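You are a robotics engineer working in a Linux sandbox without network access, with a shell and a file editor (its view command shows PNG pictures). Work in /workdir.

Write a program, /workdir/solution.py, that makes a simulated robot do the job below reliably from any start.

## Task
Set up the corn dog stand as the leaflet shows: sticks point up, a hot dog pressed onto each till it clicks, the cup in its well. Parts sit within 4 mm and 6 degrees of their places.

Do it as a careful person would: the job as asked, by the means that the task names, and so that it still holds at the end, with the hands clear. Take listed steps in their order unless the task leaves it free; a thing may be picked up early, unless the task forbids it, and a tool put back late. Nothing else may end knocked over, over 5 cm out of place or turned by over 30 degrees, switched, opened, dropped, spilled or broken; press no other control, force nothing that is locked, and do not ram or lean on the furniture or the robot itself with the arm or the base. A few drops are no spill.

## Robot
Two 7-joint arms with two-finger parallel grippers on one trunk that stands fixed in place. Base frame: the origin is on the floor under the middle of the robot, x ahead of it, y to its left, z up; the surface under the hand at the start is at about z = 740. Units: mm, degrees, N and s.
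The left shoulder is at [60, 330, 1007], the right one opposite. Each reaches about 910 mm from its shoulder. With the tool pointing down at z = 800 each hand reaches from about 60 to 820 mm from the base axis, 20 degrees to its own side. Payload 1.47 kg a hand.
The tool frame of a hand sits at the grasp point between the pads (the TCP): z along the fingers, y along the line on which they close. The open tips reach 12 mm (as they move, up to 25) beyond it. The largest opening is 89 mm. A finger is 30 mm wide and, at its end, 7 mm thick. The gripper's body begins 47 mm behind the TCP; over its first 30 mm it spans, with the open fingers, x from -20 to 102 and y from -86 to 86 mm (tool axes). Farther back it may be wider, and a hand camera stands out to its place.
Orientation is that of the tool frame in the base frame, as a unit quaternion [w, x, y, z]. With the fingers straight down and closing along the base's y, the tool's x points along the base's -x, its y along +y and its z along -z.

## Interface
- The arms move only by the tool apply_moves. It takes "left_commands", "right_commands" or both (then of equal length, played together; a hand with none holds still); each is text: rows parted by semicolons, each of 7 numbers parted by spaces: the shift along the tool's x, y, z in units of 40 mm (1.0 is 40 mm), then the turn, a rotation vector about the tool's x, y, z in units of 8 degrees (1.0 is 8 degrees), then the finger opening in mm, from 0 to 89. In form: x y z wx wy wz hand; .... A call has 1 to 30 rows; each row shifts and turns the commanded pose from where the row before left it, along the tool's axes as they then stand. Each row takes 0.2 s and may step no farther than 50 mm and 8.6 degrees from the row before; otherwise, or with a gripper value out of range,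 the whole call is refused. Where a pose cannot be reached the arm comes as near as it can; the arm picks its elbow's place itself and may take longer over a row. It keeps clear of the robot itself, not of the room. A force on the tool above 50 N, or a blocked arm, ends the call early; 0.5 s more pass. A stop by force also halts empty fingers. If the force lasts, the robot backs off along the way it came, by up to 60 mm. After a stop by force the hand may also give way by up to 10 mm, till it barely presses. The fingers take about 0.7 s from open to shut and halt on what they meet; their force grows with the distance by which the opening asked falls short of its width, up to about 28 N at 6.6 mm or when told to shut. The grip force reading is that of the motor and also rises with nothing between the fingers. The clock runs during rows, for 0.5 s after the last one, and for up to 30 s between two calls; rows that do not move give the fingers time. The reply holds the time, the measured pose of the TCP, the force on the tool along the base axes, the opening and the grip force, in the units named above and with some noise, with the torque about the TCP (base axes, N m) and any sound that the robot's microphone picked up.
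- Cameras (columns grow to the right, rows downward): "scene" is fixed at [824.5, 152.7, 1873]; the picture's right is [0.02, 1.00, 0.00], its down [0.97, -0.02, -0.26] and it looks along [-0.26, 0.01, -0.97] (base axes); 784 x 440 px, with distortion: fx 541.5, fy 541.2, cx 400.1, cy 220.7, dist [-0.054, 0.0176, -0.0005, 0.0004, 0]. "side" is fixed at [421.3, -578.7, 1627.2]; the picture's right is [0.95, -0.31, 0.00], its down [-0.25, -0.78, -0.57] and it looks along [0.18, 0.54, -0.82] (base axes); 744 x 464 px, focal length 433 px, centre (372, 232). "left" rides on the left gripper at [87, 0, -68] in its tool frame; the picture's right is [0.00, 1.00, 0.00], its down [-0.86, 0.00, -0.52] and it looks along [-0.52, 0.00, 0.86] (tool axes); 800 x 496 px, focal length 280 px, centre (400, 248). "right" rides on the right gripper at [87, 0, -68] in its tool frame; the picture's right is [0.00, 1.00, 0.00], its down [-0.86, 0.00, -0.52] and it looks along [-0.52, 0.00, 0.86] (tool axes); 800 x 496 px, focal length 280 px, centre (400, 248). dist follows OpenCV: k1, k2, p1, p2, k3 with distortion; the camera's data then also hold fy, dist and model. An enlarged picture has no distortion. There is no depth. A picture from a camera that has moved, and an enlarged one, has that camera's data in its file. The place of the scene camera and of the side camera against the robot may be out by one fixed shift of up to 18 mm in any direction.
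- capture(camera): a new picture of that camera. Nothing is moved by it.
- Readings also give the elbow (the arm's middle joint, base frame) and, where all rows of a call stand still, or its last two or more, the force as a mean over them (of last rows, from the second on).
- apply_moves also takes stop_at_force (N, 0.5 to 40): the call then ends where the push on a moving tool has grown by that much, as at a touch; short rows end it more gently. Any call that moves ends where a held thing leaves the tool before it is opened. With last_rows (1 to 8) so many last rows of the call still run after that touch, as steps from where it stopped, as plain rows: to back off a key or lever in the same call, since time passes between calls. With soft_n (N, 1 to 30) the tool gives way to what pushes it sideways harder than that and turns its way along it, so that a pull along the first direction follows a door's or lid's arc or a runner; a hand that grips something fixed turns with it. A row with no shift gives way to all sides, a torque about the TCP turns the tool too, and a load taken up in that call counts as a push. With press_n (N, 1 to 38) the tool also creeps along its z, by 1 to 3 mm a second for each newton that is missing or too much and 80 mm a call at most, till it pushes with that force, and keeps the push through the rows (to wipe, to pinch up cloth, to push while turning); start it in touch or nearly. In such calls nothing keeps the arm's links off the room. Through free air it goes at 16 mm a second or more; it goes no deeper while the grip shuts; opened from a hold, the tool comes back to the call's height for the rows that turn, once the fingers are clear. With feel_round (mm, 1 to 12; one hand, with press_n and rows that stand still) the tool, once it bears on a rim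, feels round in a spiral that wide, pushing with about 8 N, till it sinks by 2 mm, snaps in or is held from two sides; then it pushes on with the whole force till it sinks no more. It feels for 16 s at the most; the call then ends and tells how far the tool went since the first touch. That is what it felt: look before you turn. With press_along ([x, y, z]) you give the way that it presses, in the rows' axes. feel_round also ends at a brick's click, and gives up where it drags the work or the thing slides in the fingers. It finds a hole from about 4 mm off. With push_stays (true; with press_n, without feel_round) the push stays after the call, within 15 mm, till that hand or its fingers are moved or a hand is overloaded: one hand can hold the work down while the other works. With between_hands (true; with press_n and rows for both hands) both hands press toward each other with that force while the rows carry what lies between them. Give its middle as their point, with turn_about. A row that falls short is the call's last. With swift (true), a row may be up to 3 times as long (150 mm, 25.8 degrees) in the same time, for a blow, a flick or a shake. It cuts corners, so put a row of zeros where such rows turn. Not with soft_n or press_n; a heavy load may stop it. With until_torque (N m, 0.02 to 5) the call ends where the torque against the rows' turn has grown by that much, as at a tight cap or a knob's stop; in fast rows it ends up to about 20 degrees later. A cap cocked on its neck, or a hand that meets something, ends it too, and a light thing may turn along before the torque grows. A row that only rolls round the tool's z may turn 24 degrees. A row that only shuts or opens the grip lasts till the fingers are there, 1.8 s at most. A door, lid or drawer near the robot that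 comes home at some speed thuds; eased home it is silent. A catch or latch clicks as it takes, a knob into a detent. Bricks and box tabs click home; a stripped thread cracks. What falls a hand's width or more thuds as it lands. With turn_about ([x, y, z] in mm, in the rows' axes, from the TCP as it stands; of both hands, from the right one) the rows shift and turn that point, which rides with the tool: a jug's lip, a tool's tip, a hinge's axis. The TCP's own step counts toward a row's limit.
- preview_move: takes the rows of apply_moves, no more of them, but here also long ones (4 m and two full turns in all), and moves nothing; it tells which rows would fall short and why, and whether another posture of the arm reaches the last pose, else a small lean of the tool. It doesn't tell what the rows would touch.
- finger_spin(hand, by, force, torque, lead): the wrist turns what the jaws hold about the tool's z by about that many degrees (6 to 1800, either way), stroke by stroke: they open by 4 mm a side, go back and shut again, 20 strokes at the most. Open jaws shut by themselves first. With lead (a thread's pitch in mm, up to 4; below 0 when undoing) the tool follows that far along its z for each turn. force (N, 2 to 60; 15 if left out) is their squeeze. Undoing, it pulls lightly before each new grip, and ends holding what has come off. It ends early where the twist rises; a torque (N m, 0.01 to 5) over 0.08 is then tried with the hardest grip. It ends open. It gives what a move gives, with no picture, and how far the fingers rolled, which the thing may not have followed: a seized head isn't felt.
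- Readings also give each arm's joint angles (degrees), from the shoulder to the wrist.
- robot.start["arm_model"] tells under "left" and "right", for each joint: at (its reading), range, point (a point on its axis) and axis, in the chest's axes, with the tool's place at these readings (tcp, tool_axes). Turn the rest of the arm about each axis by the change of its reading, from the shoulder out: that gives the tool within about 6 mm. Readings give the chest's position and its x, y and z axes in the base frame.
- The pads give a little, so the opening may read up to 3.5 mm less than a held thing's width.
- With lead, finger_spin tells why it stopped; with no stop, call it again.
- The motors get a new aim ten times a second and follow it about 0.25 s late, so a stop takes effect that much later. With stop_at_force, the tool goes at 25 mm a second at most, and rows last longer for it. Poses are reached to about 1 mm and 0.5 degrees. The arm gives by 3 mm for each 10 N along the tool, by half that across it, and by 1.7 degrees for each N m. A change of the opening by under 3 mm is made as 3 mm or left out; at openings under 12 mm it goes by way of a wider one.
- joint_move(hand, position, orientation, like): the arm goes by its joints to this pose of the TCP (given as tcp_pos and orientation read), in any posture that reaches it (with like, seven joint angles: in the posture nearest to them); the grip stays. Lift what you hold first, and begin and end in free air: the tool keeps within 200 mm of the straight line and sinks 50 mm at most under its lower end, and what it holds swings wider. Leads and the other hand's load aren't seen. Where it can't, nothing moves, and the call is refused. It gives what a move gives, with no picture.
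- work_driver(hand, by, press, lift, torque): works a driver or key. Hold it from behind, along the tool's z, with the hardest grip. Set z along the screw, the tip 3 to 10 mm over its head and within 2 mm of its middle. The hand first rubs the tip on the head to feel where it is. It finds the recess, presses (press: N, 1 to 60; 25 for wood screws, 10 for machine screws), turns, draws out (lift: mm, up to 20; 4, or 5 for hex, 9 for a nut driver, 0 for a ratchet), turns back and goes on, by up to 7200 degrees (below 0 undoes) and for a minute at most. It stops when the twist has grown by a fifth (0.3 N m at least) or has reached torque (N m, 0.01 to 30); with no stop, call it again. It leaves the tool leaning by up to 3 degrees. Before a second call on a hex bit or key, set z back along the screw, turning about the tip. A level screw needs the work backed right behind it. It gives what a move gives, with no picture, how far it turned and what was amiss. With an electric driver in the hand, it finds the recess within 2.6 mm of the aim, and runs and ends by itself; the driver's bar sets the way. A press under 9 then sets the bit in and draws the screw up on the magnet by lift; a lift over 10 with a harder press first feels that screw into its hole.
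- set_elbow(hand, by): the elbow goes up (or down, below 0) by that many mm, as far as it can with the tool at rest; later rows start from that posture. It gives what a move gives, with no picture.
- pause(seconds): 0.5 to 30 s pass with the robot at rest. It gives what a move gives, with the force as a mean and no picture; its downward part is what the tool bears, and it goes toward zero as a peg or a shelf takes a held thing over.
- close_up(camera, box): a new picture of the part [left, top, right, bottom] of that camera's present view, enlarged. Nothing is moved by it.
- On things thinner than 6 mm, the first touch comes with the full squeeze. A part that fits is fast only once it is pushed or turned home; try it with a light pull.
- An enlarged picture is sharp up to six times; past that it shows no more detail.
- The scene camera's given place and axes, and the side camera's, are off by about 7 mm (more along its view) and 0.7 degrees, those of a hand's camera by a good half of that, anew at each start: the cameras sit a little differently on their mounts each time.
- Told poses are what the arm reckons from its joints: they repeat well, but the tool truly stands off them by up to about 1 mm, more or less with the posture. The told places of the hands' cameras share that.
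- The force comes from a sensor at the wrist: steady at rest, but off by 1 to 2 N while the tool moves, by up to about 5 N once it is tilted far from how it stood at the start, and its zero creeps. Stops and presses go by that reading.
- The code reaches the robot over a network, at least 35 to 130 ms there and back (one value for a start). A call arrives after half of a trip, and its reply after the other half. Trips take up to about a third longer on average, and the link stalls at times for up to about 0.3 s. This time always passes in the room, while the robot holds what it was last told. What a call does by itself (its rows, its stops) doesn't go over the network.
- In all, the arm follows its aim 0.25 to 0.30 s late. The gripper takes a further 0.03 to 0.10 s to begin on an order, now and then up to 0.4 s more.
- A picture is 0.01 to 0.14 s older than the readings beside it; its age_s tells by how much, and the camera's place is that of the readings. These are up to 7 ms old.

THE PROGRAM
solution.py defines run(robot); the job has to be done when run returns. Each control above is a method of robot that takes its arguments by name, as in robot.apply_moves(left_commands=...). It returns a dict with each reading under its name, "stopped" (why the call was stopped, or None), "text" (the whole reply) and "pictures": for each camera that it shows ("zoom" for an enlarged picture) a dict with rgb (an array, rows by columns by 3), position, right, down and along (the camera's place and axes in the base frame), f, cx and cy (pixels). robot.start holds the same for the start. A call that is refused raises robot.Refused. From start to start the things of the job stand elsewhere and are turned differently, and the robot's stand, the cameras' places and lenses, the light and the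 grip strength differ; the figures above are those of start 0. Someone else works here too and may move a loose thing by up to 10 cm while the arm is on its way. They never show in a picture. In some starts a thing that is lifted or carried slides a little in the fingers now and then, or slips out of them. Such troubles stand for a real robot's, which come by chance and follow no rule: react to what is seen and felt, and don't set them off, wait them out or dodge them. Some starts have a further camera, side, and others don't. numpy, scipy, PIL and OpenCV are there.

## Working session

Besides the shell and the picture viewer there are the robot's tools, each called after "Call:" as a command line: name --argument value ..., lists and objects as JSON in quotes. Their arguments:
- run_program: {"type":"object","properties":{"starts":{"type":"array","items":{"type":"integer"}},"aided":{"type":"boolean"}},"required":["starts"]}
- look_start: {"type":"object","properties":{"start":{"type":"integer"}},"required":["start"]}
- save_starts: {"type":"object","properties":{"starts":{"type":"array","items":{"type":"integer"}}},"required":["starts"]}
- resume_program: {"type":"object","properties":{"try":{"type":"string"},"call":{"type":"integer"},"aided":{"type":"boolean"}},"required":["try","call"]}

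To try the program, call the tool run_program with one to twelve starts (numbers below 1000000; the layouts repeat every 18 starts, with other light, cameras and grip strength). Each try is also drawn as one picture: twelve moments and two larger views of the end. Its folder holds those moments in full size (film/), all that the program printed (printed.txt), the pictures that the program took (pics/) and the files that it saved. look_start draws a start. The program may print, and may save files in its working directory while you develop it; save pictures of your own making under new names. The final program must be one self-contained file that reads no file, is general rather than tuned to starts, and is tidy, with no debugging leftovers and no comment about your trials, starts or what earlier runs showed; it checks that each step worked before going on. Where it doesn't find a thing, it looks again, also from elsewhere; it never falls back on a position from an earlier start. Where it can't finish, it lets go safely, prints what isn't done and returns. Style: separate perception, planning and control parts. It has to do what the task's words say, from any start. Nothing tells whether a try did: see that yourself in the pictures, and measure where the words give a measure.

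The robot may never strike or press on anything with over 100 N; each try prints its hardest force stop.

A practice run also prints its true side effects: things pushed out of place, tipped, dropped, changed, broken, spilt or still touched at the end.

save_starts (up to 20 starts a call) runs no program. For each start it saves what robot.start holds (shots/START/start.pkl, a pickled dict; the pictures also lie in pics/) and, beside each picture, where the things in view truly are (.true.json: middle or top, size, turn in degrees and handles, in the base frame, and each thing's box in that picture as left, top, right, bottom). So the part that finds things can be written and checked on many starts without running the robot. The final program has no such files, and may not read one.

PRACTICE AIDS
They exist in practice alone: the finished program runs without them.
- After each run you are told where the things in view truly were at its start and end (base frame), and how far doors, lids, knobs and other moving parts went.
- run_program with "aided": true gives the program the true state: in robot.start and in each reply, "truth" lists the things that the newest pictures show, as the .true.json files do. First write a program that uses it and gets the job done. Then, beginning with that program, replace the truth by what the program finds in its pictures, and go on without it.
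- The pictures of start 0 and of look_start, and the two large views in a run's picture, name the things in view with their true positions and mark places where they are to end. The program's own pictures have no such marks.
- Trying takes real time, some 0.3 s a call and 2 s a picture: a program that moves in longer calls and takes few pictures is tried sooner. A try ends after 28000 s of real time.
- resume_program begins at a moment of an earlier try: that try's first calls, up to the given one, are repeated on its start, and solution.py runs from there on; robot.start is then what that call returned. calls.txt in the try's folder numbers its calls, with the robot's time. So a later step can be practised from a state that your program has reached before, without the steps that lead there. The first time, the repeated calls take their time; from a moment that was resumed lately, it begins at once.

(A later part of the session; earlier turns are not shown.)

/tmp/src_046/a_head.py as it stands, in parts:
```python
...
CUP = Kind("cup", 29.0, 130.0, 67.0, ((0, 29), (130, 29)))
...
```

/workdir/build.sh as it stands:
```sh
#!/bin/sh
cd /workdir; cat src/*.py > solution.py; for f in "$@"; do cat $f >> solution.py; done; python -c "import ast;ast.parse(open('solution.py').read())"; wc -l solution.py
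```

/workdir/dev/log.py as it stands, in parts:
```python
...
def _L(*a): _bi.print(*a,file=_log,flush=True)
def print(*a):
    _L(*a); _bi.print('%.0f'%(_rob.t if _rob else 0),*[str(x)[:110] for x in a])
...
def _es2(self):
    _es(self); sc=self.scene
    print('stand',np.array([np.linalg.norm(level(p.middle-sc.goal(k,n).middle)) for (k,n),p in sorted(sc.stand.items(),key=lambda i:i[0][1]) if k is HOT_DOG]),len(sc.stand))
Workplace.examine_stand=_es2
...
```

```bash
cd /workdir; cat > dev/sidehook.py <<'EOF'


_cih=check_in_hand; _cupchecks=[0]
def check_in_hand(view,part,tool):
    found,steady=_cih(view,part,tool)
    if part.kind is CUP and _sys._getframe(1).f_code.co_name=='set_in':
        _cupchecks[0]+=1; print('cup steady',steady)
        if _cupchecks[0]==1: steady=False
    return found,steady
EOF
python - <<'EOF'
s=open('/workdir/dev/log.py').read()
s=s.replace("print('stand',np.array(","_L('stand',np.array(")
open('/workdir/dev/log.py','w').write(s)
EOF
./build.sh dev/log.py dev/sidehook.py; awk 'length>120{print FILENAME": "FNR": "length}' src/*.py
```

```text
2917 solution.py
```

Call:
run_program --starts '[144,146,148,151,153,156,159,160]' --aided true

```text
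start 144: the program ran to its end; ended at 517 s after 298 calls; force stops 0; side effects: none; picture: runs/047_start144/film.png
truly, at the start (base frame, mm): skewer block middle [615.0, 90.0, 758.0], turned -15.0 degrees; pointed stick middle [577.0, 349.0, 761.0], turned 170.0 degrees; pointed stick middle [619.0, 342.0, 761.0], turned 170.0 degrees; pointed stick middle [661.0, 334.0, 761.0], turned 170.0 degrees; pointed stick middle [703.0, 326.0, 761.0], turned 170.0 degrees; pointed stick middle [746.0, 318.0, 761.0], turned 170.0 degrees; pointed stick middle [788.0, 310.0, 761.0], turned 170.0 degrees; dipping cup middle [485.0, -142.0, 805.0], turned 123.0 degrees; hot dog middle [466.0, -344.0, 760.0], turned -165.0 degrees; hot dog middle [508.0, -334.0, 760.0], turned -165.0 degrees; hot dog middle [550.0, -325.0, 760.0], turned -165.0 degrees; hot dog middle [592.0, -315.0, 760.0], turned -165.0 degrees; hot dog middle [633.0, -306.0, 760.0], turned -165.0 degrees; hot dog middle [675.0, -296.0, 760.0], turned -165.0 degrees; ribbed board middle [571.0, -320.0, 750.0], turned -77.0 degrees; stick rest middle [682.0, 330.0, 751.0], turned -101.0 degrees
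truly, at the end (base frame, mm): skewer block middle [615.0, 90.0, 758.0], turned -15.0 degrees; pointed stick middle [688.0, 71.0, 821.0], turned -74.0 degrees; pointed stick middle [643.0, 83.0, 821.0], turned -93.0 degrees; pointed stick middle [581.0, 341.0, 761.0], turned 178.0 degrees; pointed stick middle [709.0, 336.0, 761.0], turned 178.0 degrees; pointed stick middle [752.0, 332.0, 761.0], turned 179.0 degrees; pointed stick middle [795.0, 335.0, 761.0], turned 178.0 degrees; dipping cup middle [485.0, -142.0, 805.0], turned 123.0 degrees; hot dog middle [466.0, -344.0, 760.0], turned -165.0 degrees; hot dog middle [508.0, -334.0, 760.0], turned -165.0 degrees; hot dog middle [550.0, -325.0, 760.0], turned -165.0 degrees; hot dog middle [592.0, -315.0, 760.0], turned -165.0 degrees; hot dog middle [633.0, -306.0, 760.0], turned -165.0 degrees; hot dog middle [675.0, -296.0, 760.0], turned -165.0 degrees; muffin middle [475.0, -830.0, 756.0], turned -40.0 degrees; muffin middle [560.0, -820.0, 756.0], turned 10.0 degrees
134 Setback: the stick isn't where it was.
223 Setback: the block isn't where it was.
275 Setback: the block isn't where it was.
327 Setback: the block isn't where it was.
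388 Setback: the block isn't where it was.
451 Setback: the block isn't where it was.
502 Setback: the block isn't where it was.
502 Not finished: a step failed again and again. Not set in: 4 stick(s), 6 hot dog(s), 1 cup(s); not pressed home:

start 146: the program ran to its end; ended at 629 s after 372 calls; force stops 0; side effects: none; picture: runs/047_start146/film.png
truly, at the start (base frame, mm): skewer block middle [531.0, -86.0, 758.0], turned 1.0 degrees; pointed stick middle [415.0, 245.0, 761.0], turned 180.0 degrees; pointed stick middle [458.0, 245.0, 761.0], turned 180.0 degrees; pointed stick middle [501.0, 245.0, 761.0], turned 180.0 degrees; pointed stick middle [544.0, 245.0, 761.0], turned 180.0 degrees; pointed stick middle [587.0, 245.0, 761.0], turned 180.0 degrees; pointed stick middle [630.0, 244.0, 761.0], turned 180.0 degrees; dipping cup middle [705.0, -294.0, 805.0], turned -167.0 degrees; hot dog middle [368.0, -350.0, 760.0], turned -179.0 degrees; hot dog middle [411.0, -351.0, 760.0], turned -179.0 degrees; hot dog middle [454.0, -352.0, 760.0], turned -179.0 degrees; hot dog middle [497.0, -353.0, 760.0], turned -179.0 degrees; hot dog middle [540.0, -354.0, 760.0], turned -179.0 degrees; hot dog middle [583.0, -355.0, 760.0], turned -179.0 degrees; stick rest middle [523.0, 245.0, 751.0], turned -90.0 degrees; ribbed board middle [476.0, -353.0, 750.0], turned -91.0 degrees
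truly, at the end (base frame, mm): skewer block middle [531.0, -86.0, 758.0], turned 1.0 degrees; pointed stick middle [607.0, -83.0, 821.0], turned -93.0 degrees; pointed stick middle [560.0, -84.0, 821.0], turned -48.0 degrees; pointed stick middle [513.0, -85.0, 821.0], turned -38.0 degrees; pointed stick middle [468.0, -88.0, 821.0], turned -37.0 degrees; pointed stick middle [423.0, -89.0, 821.0], turned -29.0 degrees; pointed stick middle [377.0, -90.0, 821.0], turned -20.0 degrees; dipping cup middle [668.0, -82.0, 817.0], turned -129.0 degrees; hot dog middle [607.0, -83.0, 895.0], turned 58.0 degrees; hot dog middle [561.0, -83.0, 895.0], turned 58.0 degrees; hot dog middle [513.0, -84.0, 895.0], turned -38.0 degrees; hot dog middle [468.0, -89.0, 895.0], turned -46.0 degrees; hot dog middle [424.0, -90.0, 895.0], turned -44.0 degrees; hot dog middle [377.0, -90.0, 895.0], turned -50.0 degrees; muffin middle [375.0, -880.0, 756.0], turned -40.0 degrees; muffin middle [460.0, -870.0, 756.0], turned 10.0 degrees
478 Straightening: the hot dogs are 4.2, 4.5, 5.3, 4.7, 4.9, 5.7 mm off.
548 Straightening: the hot dogs are 4.1, 5.3, 0.9, 3.0, 3.3, 2.3 mm off.
591 cup steady True
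624 All parts are in; the hot dogs are 2.4, 2.8, 1.6, 2.9, 3.3, 2.7 mm off.
624 The stand is set up.

start 148: the program ran to its end; ended at 641 s after 380 calls; force stops 0; side effects: none; picture: runs/047_start148/film.png
truly, at the start (base frame, mm): skewer block middle [652.0, 105.0, 758.0], turned 2.0 degrees; pointed stick middle [581.0, 371.0, 761.0], turned -173.0 degrees; pointed stick middle [624.0, 376.0, 761.0], turned -173.0 degrees; pointed stick middle [667.0, 381.0, 761.0], turned -173.0 degrees; pointed stick middle [710.0, 386.0, 761.0], turned -173.0 degrees; pointed stick middle [752.0, 391.0, 761.0], turned -173.0 degrees; pointed stick middle [795.0, 396.0, 761.0], turned -173.0 degrees; dipping cup middle [767.0, -48.0, 805.0], turned 85.0 degrees; hot dog middle [487.0, -195.0, 760.0], turned -173.0 degrees; hot dog middle [530.0, -192.0, 760.0], turned -173.0 degrees; hot dog middle [573.0, -188.0, 760.0], turned -173.0 degrees; hot dog middle [616.0, -185.0, 760.0], turned -173.0 degrees; hot dog middle [659.0, -181.0, 760.0], turned -173.0 degrees; hot dog middle [702.0, -178.0, 760.0], turned -173.0 degrees; ribbed board middle [594.0, -186.0, 750.0], turned -85.0 degrees
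truly, at the end (base frame, mm): skewer block middle [652.0, 105.0, 758.0], turned 2.0 degrees; pointed stick middle [725.0, 106.0, 821.0], turned -66.0 degrees; pointed stick middle [681.0, 104.0, 821.0], turned -66.0 degrees; pointed stick middle [634.0, 103.0, 821.0], turned -67.0 degrees; pointed stick middle [587.0, 101.0, 821.0], turned -67.0 degrees; pointed stick middle [541.0, 101.0, 821.0], turned -78.0 degrees; pointed stick middle [496.0, 98.0, 821.0], turned -107.0 degrees; dipping cup middle [789.0, 109.0, 817.0], turned 22.0 degrees; hot dog middle [724.0, 105.0, 895.0], turned 74.0 degrees; hot dog middle [682.0, 102.0, 895.0], turned 23.0 degrees; hot dog middle [632.0, 102.0, 895.0], turned 25.0 degrees; hot dog middle [586.0, 100.0, 895.0], turned -17.0 degrees; hot dog middle [539.0, 100.0, 895.0], turned 61.0 degrees; hot dog middle [494.0, 97.0, 895.0], turned -27.0 degrees; muffin middle [525.0, -830.0, 756.0], turned -40.0 degrees
459 Straightening: the hot dogs are 4.5, 5.0, 5.2, 5.2, 5.4, 5.2 mm off.
534 Straightening: the hot dogs are 2.3, 3.7, 2.5, 2.0, 2.3, 2.3 mm off.
585 cup steady True
614 Straightening: the hot dogs are 2.8, 3.8, 3.0, 2.4, 2.8, 2.3 mm off.
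636 All parts are in; the hot dogs are 3.1, 3.5, 3.4, 2.7, 3.0, 2.7 mm off.
636 The stand is set up.

start 151: the program ran to its end; ended at 823 s after 481 calls; force stops 0; side effects: none; picture: runs/047_start151/film.png
truly, at the start (base frame, mm): skewer block middle [609.0, 57.0, 758.0], turned -4.0 degrees; pointed stick middle [590.0, 352.0, 761.0], turned 165.0 degrees; pointed stick middle [632.0, 341.0, 761.0], turned 165.0 degrees; pointed stick middle [673.0, 330.0, 761.0], turned 165.0 degrees; pointed stick middle [715.0, 319.0, 761.0], turned 165.0 degrees; pointed stick middle [756.0, 308.0, 761.0], turned 165.0 degrees; pointed stick middle [798.0, 297.0, 761.0], turned 165.0 degrees; dipping cup middle [673.0, -94.0, 805.0], turned -27.0 degrees; hot dog middle [549.0, -392.0, 760.0], turned -162.0 degrees; hot dog middle [590.0, -380.0, 760.0], turned -162.0 degrees; hot dog middle [631.0, -368.0, 760.0], turned -162.0 degrees; hot dog middle [673.0, -356.0, 760.0], turned -162.0 degrees; hot dog middle [714.0, -345.0, 760.0], turned -162.0 degrees; hot dog middle [755.0, -333.0, 760.0], turned -162.0 degrees; muffin middle [475.0, -880.0, 756.0], turned -40.0 degrees; muffin middle [560.0, -870.0, 756.0], turned 10.0 degrees
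truly, at the end (base frame, mm): skewer block middle [609.0, 57.0, 758.0], turned -4.0 degrees; pointed stick middle [683.0, 53.0, 821.0], turned -88.0 degrees; pointed stick middle [638.0, 56.0, 821.0], turned -72.0 degrees; pointed stick middle [593.0, 59.0, 821.0], turned -74.0 degrees; pointed stick middle [547.0, 60.0, 821.0], turned -70.0 degrees; pointed stick middle [501.0, 66.0, 821.0], turned -94.0 degrees; pointed stick middle [454.0, 66.0, 821.0], turned 57.0 degrees; dipping cup middle [746.0, 48.0, 817.0], turned -21.0 degrees; hot dog middle [682.0, 54.0, 895.0], turned 19.0 degrees; hot dog middle [639.0, 57.0, 895.0], turned -23.0 degrees; hot dog middle [595.0, 61.0, 895.0], turned -34.0 degrees; hot dog middle [547.0, 60.0, 895.0], turned -22.0 degrees; hot dog middle [501.0, 67.0, 895.0], turned -48.0 degrees; hot dog middle [453.0, 65.0, 895.0], turned -28.0 degrees; muffin middle [475.0, -880.0, 756.0], turned -40.0 degrees
506 Setback: the hot dog isn't in the fingers.
581 Straightening: the hot dogs are 4.4, 3.9, 5.4, 4.5, 4.6, 4.2 mm off.
664 Straightening: the hot dogs are 4.1, 3.3, 4.2, 3.7, 3.1, 2.7 mm off.
704 Straightening: the hot dogs are 3.0, 4.1, 3.4, 2.6, 3.3, 2.9 mm off.
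743 cup steady True
774 Straightening: the hot dogs are 3.3, 2.4, 3.7, 2.8, 3.6, 2.9 mm off.
795 Straightening: the hot dogs are 3.3, 2.4, 1.7, 3.0, 3.7, 2.7 mm off.
818 All parts are in; the hot dogs are 3.3, 3.0, 1.6, 3.5, 2.0, 2.8 mm off.
818 The stand is set up.

start 153: the program ran to its end; ended at 666 s after 401 calls; force stops 0; side effects: none; picture: runs/047_start153/film.png
truly, at the start (base frame, mm): skewer block middle [620.0, -51.0, 758.0], turned 33.0 degrees; pointed stick middle [510.0, 199.0, 761.0], turned -158.0 degrees; pointed stick middle [550.0, 215.0, 761.0], turned -158.0 degrees; pointed stick middle [590.0, 231.0, 761.0], turned -158.0 degrees; pointed stick middle [630.0, 248.0, 761.0], turned -158.0 degrees; pointed stick middle [670.0, 264.0, 761.0], turned -158.0 degrees; pointed stick middle [709.0, 280.0, 761.0], turned -158.0 degrees; dipping cup middle [795.0, -381.0, 805.0], turned -39.0 degrees; hot dog middle [474.0, -402.0, 760.0], turned -165.0 degrees; hot dog middle [516.0, -392.0, 760.0], turned -165.0 degrees; hot dog middle [558.0, -383.0, 760.0], turned -165.0 degrees; hot dog middle [600.0, -373.0, 760.0], turned -165.0 degrees; hot dog middle [642.0, -364.0, 760.0], turned -165.0 degrees; hot dog middle [684.0, -355.0, 760.0], turned -165.0 degrees; ribbed board middle [579.0, -378.0, 750.0], turned -77.0 degrees; stick rest middle [610.0, 240.0, 751.0], turned -68.0 degrees
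truly, at the end (base frame, mm): skewer block middle [620.0, -51.0, 758.0], turned 33.0 degrees; pointed stick middle [682.0, -11.0, 821.0], turned -80.0 degrees; pointed stick middle [645.0, -37.0, 821.0], turned -30.0 degrees; pointed stick middle [607.0, -61.0, 821.0], turned -24.0 degrees; pointed stick middle [566.0, -86.0, 821.0], turned -35.0 degrees; pointed stick middle [528.0, -111.0, 821.0], turned -36.0 degrees; pointed stick middle [490.0, -133.0, 821.0], turned -58.0 degrees; dipping cup middle [735.0, 22.0, 817.0], turned 30.0 degrees; hot dog middle [680.0, -12.0, 895.0], turned -7.0 degrees; hot dog middle [645.0, -38.0, 895.0], turned -18.0 degrees; hot dog middle [608.0, -63.0, 895.0], turned -36.0 degrees; hot dog middle [565.0, -86.0, 895.0], turned -36.0 degrees; hot dog middle [528.0, -112.0, 895.0], turned -37.0 degrees; hot dog middle [490.0, -132.0, 895.0], turned -60.0 degrees
457 Straightening: the hot dogs are 5.1, 4.5, 4.6, 3.9, 3.9, 4.2 mm off.
520 Straightening: the hot dogs are 5.1, 2.7, 3.4, 2.7, 2.7, 3.4 mm off.
540 Straightening: the hot dogs are 2.5, 2.5, 3.6, 2.0, 1.4, 3.0 mm off.
627 cup steady True
661 All parts are in; the hot dogs are 2.7, 3.0, 2.5, 3.5, 2.9, 3.5 mm off.
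661 The stand is set up.

start 156: the program ran to its end; ended at 624 s after 377 calls; force stops 0; side effects: none; picture: runs/047_start156/film.png
truly, at the start (base frame, mm): skewer block middle [496.0, 46.0, 758.0], turned 54.0 degrees; pointed stick middle [370.0, 393.0, 761.0], turned 172.0 degrees; pointed stick middle [413.0, 387.0, 761.0], turned 172.0 degrees; pointed stick middle [455.0, 381.0, 761.0], turned 172.0 degrees; pointed stick middle [498.0, 374.0, 761.0], turned 172.0 degrees; pointed stick middle [541.0, 368.0, 761.0], turned 172.0 degrees; pointed stick middle [583.0, 362.0, 761.0], turned 172.0 degrees; dipping cup middle [688.0, 74.0, 805.0], turned 1.0 degrees; hot dog middle [379.0, -222.0, 760.0], turned 156.0 degrees; hot dog middle [417.0, -242.0, 760.0], turned 156.0 degrees; hot dog middle [455.0, -261.0, 760.0], turned 156.0 degrees; hot dog middle [494.0, -280.0, 760.0], turned 156.0 degrees; hot dog middle [532.0, -300.0, 760.0], turned 156.0 degrees; hot dog middle [571.0, -319.0, 760.0], turned 156.0 degrees; ribbed board middle [475.0, -271.0, 750.0], turned -117.0 degrees; stick rest middle [477.0, 378.0, 751.0], turned -98.0 degrees
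truly, at the end (base frame, mm): skewer block middle [496.0, 46.0, 758.0], turned 54.0 degrees; pointed stick middle [404.0, -79.0, 821.0], turned -111.0 degrees; pointed stick middle [539.0, 106.0, 821.0], turned -83.0 degrees; pointed stick middle [431.0, -43.0, 821.0], turned -98.0 degrees; pointed stick middle [513.0, 68.0, 821.0], turned 2.0 degrees; pointed stick middle [458.0, -5.0, 821.0], turned -67.0 degrees; pointed stick middle [486.0, 33.0, 821.0], turned -46.0 degrees; dipping cup middle [575.0, 157.0, 817.0], turned -63.0 degrees; hot dog middle [538.0, 104.0, 895.0], turned 10.0 degrees; hot dog middle [513.0, 66.0, 895.0], turned 12.0 degrees; hot dog middle [486.0, 34.0, 895.0], turned 102.0 degrees; hot dog middle [457.0, -5.0, 895.0], turned 97.0 degrees; hot dog middle [429.0, -43.0, 895.0], turned 102.0 degrees; hot dog middle [404.0, -78.0, 895.0], turned -16.0 degrees; muffin middle [375.0, -830.0, 756.0], turned -40.0 degrees; muffin middle [460.0, -820.0, 756.0], turned 10.0 degrees
487 Straightening: the hot dogs are 1.5, 5.2, 4.6, 5.0, 5.0, 4.7 mm off.
542 Straightening: the hot dogs are 1.9, 1.9, 1.4, 4.8, 2.9, 2.1 mm off.
584 cup steady True
615 All parts are in; the hot dogs are 2.2, 2.3, 1.8, 2.1, 3.3, 2.2 mm off.
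615 The stand is set up.

start 159: the program ran to its end; ended at 1279 s after 738 calls; force stops 0; side effects: none; picture: runs/047_start159/film.png
truly, at the start (base frame, mm): skewer block middle [616.0, 3.0, 758.0], turned 66.0 degrees; pointed stick middle [550.0, 336.0, 761.0], turned 175.0 degrees; pointed stick middle [593.0, 332.0, 761.0], turned 175.0 degrees; pointed stick middle [635.0, 328.0, 761.0], turned 175.0 degrees; pointed stick middle [678.0, 324.0, 761.0], turned 175.0 degrees; pointed stick middle [721.0, 320.0, 761.0], turned 175.0 degrees; pointed stick middle [764.0, 316.0, 761.0], turned 175.0 degrees; dipping cup middle [805.0, 73.0, 805.0], turned -142.0 degrees; hot dog middle [587.0, -412.0, 760.0], turned -147.0 degrees; hot dog middle [624.0, -390.0, 760.0], turned -147.0 degrees; hot dog middle [661.0, -368.0, 760.0], turned -147.0 degrees; hot dog middle [698.0, -346.0, 760.0], turned -147.0 degrees; hot dog middle [735.0, -324.0, 760.0], turned -147.0 degrees; hot dog middle [772.0, -303.0, 760.0], turned -147.0 degrees; ribbed board middle [680.0, -357.0, 750.0], turned -60.0 degrees
truly, at the end (base frame, mm): skewer block middle [616.0, 3.0, 758.0], turned 66.0 degrees; pointed stick middle [552.0, -139.0, 821.0], turned -94.0 degrees; pointed stick middle [571.0, -96.0, 821.0], turned -95.0 degrees; pointed stick middle [589.0, -55.0, 821.0], turned -92.0 degrees; pointed stick middle [609.0, -13.0, 821.0], turned -93.0 degrees; pointed stick middle [627.0, 29.0, 821.0], turned -107.0 degrees; pointed stick middle [647.0, 70.0, 821.0], turned -105.0 degrees; dipping cup middle [673.0, 128.0, 817.0], turned 165.0 degrees; hot dog middle [646.0, 69.0, 895.0], turned -25.0 degrees; hot dog middle [626.0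, 29.0, 895.0], turned -4.0 degrees; hot dog middle [609.0, -15.0, 895.0], turned -23.0 degrees; hot dog middle [588.0, -56.0, 895.0], turned -16.0 degrees; hot dog middle [569.0, -96.0, 895.0], turned -25.0 degrees; hot dog middle [552.0, -141.0, 895.0], turned -32.0 degrees; muffin middle [525.0, -880.0, 756.0], turned -40.0 degrees
477 Straightening: the hot dogs are 4.3, 4.8, 5.1, 5.2, 4.5, 4.5 mm off.
545 Straightening: the hot dogs are 4.0, 3.4, 1.1, 4.1, 2.1, 1.9 mm off.
575 Straightening: the hot dogs are 4.6, 3.8, 1.6, 4.0, 2.6, 2.3 mm off.
613 Straightening: the hot dogs are 5.1, 4.7, 1.9, 3.9, 3.1, 2.8 mm off.
649 Straightening: the hot dogs are 1.7, 4.5, 2.1, 3.2, 3.8, 3.5 mm off.
680 Straightening: the hot dogs are 1.9, 3.3, 2.6, 3.7, 4.3, 4.1 mm off.
721 Straightening: the hot dogs are 2.4, 3.9, 2.9, 2.8, 3.8, 4.2 mm off.
760 Straightening: the hot dogs are 1.5, 2.8, 3.5, 4.3, 3.1, 3.5 mm off.
783 Straightening: the hot dogs are 2.3, 3.1, 4.0, 2.3, 3.9, 4.4 mm off.
823 Straightening: the hot dogs are 2.8, 3.6, 2.0, 2.9, 3.3, 4.1 mm off.
845 Straightening: the hot dogs are 3.3, 4.2, 1.8, 3.9, 3.5, 3.5 mm off.
876 Straightening: the hot dogs are 3.6, 4.1, 2.3, 1.4, 4.0, 3.3 mm off.
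919 Straightening: the hot dogs are 4.2, 3.6, 2.3, 4.4, 4.0, 4.6 mm off.
969 Straightening: the hot dogs are 5.0, 3.9, 2.8, 3.9, 3.8, 4.0 mm off.
1026 Straightening: the hot dogs are 2.6, 4.3, 2.8, 2.7, 4.1, 3.6 mm off.
1059 Straightening: the hot dogs are 2.9, 3.8, 3.5, 3.0, 3.4, 4.5 mm off.
1083 Straightening: the hot dogs are 2.9, 4.0, 3.4, 3.0, 4.1, 3.3 mm off.
1141 cup steady True
1179 Straightening: the hot dogs are 3.4, 1.9, 3.9, 3.8, 1.2, 3.6 mm off.
1205 Straightening: the hot dogs are 3.7, 2.1, 2.8, 3.9, 1.7, 3.5 mm off.
1226 Straightening: the hot dogs are 3.8, 1.7, 2.4, 2.0, 0.7, 4.7 mm off.
1248 Straightening: the hot dogs are 4.0, 2.1, 2.8, 2.1, 1.1, 1.6 mm off.
1270 All parts are in; the hot dogs are 3.2, 2.3, 3.2, 2.3, 1.6, 2.2 mm off.
1270 The stand is set up.

start 160: the program ran to its end; ended at 632 s after 378 calls; force stops 0; side effects: none; picture: runs/047_start160/film.png
truly, at the start (base frame, mm): skewer block middle [604.0, 85.0, 758.0], turned 88.0 degrees; pointed stick middle [466.0, 363.0, 761.0], turned -162.0 degrees; pointed stick middle [507.0, 376.0, 761.0], turned -162.0 degrees; pointed stick middle [548.0, 389.0, 761.0], turned -162.0 degrees; pointed stick middle [589.0, 402.0, 761.0], turned -162.0 degrees; pointed stick middle [630.0, 415.0, 761.0], turned -162.0 degrees; pointed stick middle [671.0, 427.0, 761.0], turned -162.0 degrees; dipping cup middle [712.0, 91.0, 805.0], turned -176.0 degrees; hot dog middle [426.0, -186.0, 760.0], turned 175.0 degrees; hot dog middle [468.0, -191.0, 760.0], turned 175.0 degrees; hot dog middle [511.0, -196.0, 760.0], turned 175.0 degrees; hot dog middle [554.0, -202.0, 760.0], turned 175.0 degrees; hot dog middle [596.0, -207.0, 760.0], turned 175.0 degrees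; hot dog middle [639.0, -212.0, 760.0], turned 175.0 degrees; stick rest middle [568.0, 395.0, 751.0], turned -73.0 degrees; ribbed board middle [532.0, -199.0, 750.0], turned -97.0 degrees
truly, at the end (base frame, mm): skewer block middle [604.0, 85.0, 758.0], turned 88.0 degrees; pointed stick middle [600.0, -69.0, 821.0], turned -90.0 degrees; pointed stick middle [602.0, -23.0, 821.0], turned -86.0 degrees; pointed stick middle [603.0, 23.0, 821.0], turned -83.0 degrees; pointed stick middle [602.0, 68.0, 821.0], turned -83.0 degrees; pointed stick middle [604.0, 113.0, 821.0], turned -100.0 degrees; pointed stick middle [607.0, 159.0, 821.0], turned -97.0 degrees; dipping cup middle [608.0, 222.0, 817.0], turned 161.0 degrees; hot dog middle [608.0, 159.0, 895.0], turned 72.0 degrees; hot dog middle [602.0, 112.0, 895.0], turned 20.0 degrees; hot dog middle [601.0, 68.0, 895.0], turned 6.0 degrees; hot dog middle [604.0, 24.0, 895.0], turned 68.0 degrees; hot dog middle [602.0, -22.0, 895.0], turned 24.0 degrees; hot dog middle [599.0, -68.0, 895.0], turned -2.0 degrees; muffin middle [425.0, -780.0, 756.0], turned -40.0 degrees; muffin middle [510.0, -770.0, 756.0], turned 10.0 degrees
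436 Straightening: the hot dogs are 4.1, 4.0, 5.1, 4.3, 4.3, 4.6 mm off.
546 cup steady True
581 Straightening: the hot dogs are 3.6, 3.1, 2.5, 2.6, 2.9, 1.7 mm off.
601 Straightening: the hot dogs are 1.9, 3.6, 2.6, 3.0, 3.4, 1.7 mm off.
623 All parts are in; the hot dogs are 1.7, 2.2, 2.8, 2.9, 3.2, 2.1 mm off.
623 The stand is set up.
```

```bash
cd /workdir; ls; ls runs | tail -15; wc -l src/*.py; cat build.sh
```

```text
build.sh
dev
pics
runs
shots
solution.py
src
start0
summ.py
046_start1013
046_start1014
046_start1015
046_start1016
046_start1017
046_start1018
046_start1019
047_start144
047_start146
047_start148
047_start151
047_start153
047_start156
047_start159
047_start160
   303 src/a_head.py
   284 src/b_see.py
   221 src/b_see2.py
   321 src/b_see3.py
   205 src/c_plan.py
   505 src/d_plan2.py
   134 src/e_control.py
   441 src/f_job.py
   406 src/g_job2.py
  2820 total
#!/bin/sh
cd /workdir; cat src/*.py > solution.py; for f in "$@"; do cat $f >> solution.py; done; python -c "import ast;ast.parse(open('solution.py').read())"; wc -l solution.py
```

```bash
cd /workdir; ls runs/047_start144; grep -n "Setback" runs/047_start144/log.txt | head -20; wc runs/047_start144/log.txt; cat runs/047_start144/printed.txt | tail -30
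```

```text
001_fixed_views.pkl
001_fixed_views.png
002_calibrate.pkl
002_calibrate.png
003_calibrate.pkl
003_calibrate.png
004_calibrate.pkl
004_calibrate.png
005_calibrate.pkl
005_calibrate.png
006_standing_cup.pkl
006_standing_cup.png
007_rods_on_tray.pkl
007_rods_on_tray.png
008_with_foot_first.pkl
008_with_foot_first.png
009_with_foot_first.pkl
009_with_foot_first.png
010_calibrate.pkl
010_calibrate.png
011_calibrate.pkl
011_calibrate.png
012_calibrate.pkl
012_calibrate.png
013_calibrate.pkl
013_calibrate.png
014_rods_on_tray.pkl
014_rods_on_tray.png
015_get_bearings.pkl
015_get_bearings.png
016_get_bearings.pkl
016_get_bearings.png
017_fixed_views.pkl
017_fixed_views.png
018_take.pkl
018_take.png
019_take.pkl
019_take.png
020_bring_near.pkl
020_bring_near.png
021_look_from_side.pkl
021_look_from_side.png
022_confirm.pkl
022_confirm.png
023_take.pkl
023_take.png
024_fixed_views.pkl
024_fixed_views.png
025_rods_on_tray.pkl
025_rods_on_tray.png
026_take.pkl
026_take.png
027_take.pkl
027_take.png
028_bring_near.pkl
028_bring_near.png
029_look_from_side.pkl
029_look_from_side.png
030_confirm.pkl
030_confirm.png
031_examine_stand.pkl
031_examine_stand.png
032_examine_stand.pkl
032_examine_stand.png
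033_examine_stand.pkl
033_examine_stand.png
034_take.pkl
034_take.png
035_take.pkl
035_take.png
036_bring_near.pkl
036_bring_near.png
037_fixed_views.pkl
037_fixed_views.png
038_examine_block.pkl
038_examine_block.png
039_rods_on_tray.pkl
039_rods_on_tray.png
040_take.pkl
040_take.png
041_take.pkl
041_take.png
042_bring_near.pkl
042_bring_near.png
043_fixed_views.pkl
043_fixed_views.png
044_examine_block.pkl
044_examine_block.png
045_rods_on_tray.pkl
045_rods_on_tray.png
046_take.pkl
046_take.png
047_take.pkl
047_take.png
048_bring_near.pkl
048_bring_near.png
049_hand_views.pkl
049_hand_views.png
050_hand_views.pkl
050_hand_views.png
051_hand_views.pkl
051_hand_views.png
052_hand_views.pkl
052_hand_views.png
053_examine_block.pkl
053_examine_block.png
054_rods_on_tray.pkl
054_rods_on_tray.png
055_take.pkl
055_take.png
056_take.pkl
056_take.png
057_bring_near.pkl
057_bring_near.png
058_hand_views.pkl
058_hand_views.png
059_hand_views.pkl
059_hand_views.png
060_hand_views.pkl
060_hand_views.png
061_hand_views.pkl
061_hand_views.png
062_examine_block.pkl
062_examine_block.png
063_rods_on_tray.pkl
063_rods_on_tray.png
064_take.pkl
064_take.png
065_take.pkl
065_take.png
066_bring_near.pkl
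066_bring_near.png
067_fixed_views.pkl
067_fixed_views.png
068_examine_block.pkl
068_examine_block.png
069_rods_on_tray.pkl
069_rods_on_tray.png
070_take.pkl
070_take.png
071_take.pkl
071_take.png
072_bring_near.pkl
072_bring_near.png
calls.txt
film
film.png
log.txt
pics
printed.txt
solution.py
149:Setback: the stick isn't where it was.
250:Setback: the block isn't where it was.
307:Setback: the block isn't where it was.
364:Setback: the block isn't where it was.
431:Setback: the block isn't where it was.
498:Setback: the block isn't where it was.
555:Setback: the block isn't where it was.
  565  8369 49431 runs/047_start144/log.txt
134 Setback: the stick isn't where it was.
223 Setback: the block isn't where it was.
275 Setback: the block isn't where it was.
327 Setback: the block isn't where it was.
388 Setback: the block isn't where it was.
451 Setback: the block isn't where it was.
502 Setback: the block isn't where it was.
502 Not finished: a step failed again and again. Not set in: 4 stick(s), 6 hot dog(s), 1 cup(s); not pressed home:
```

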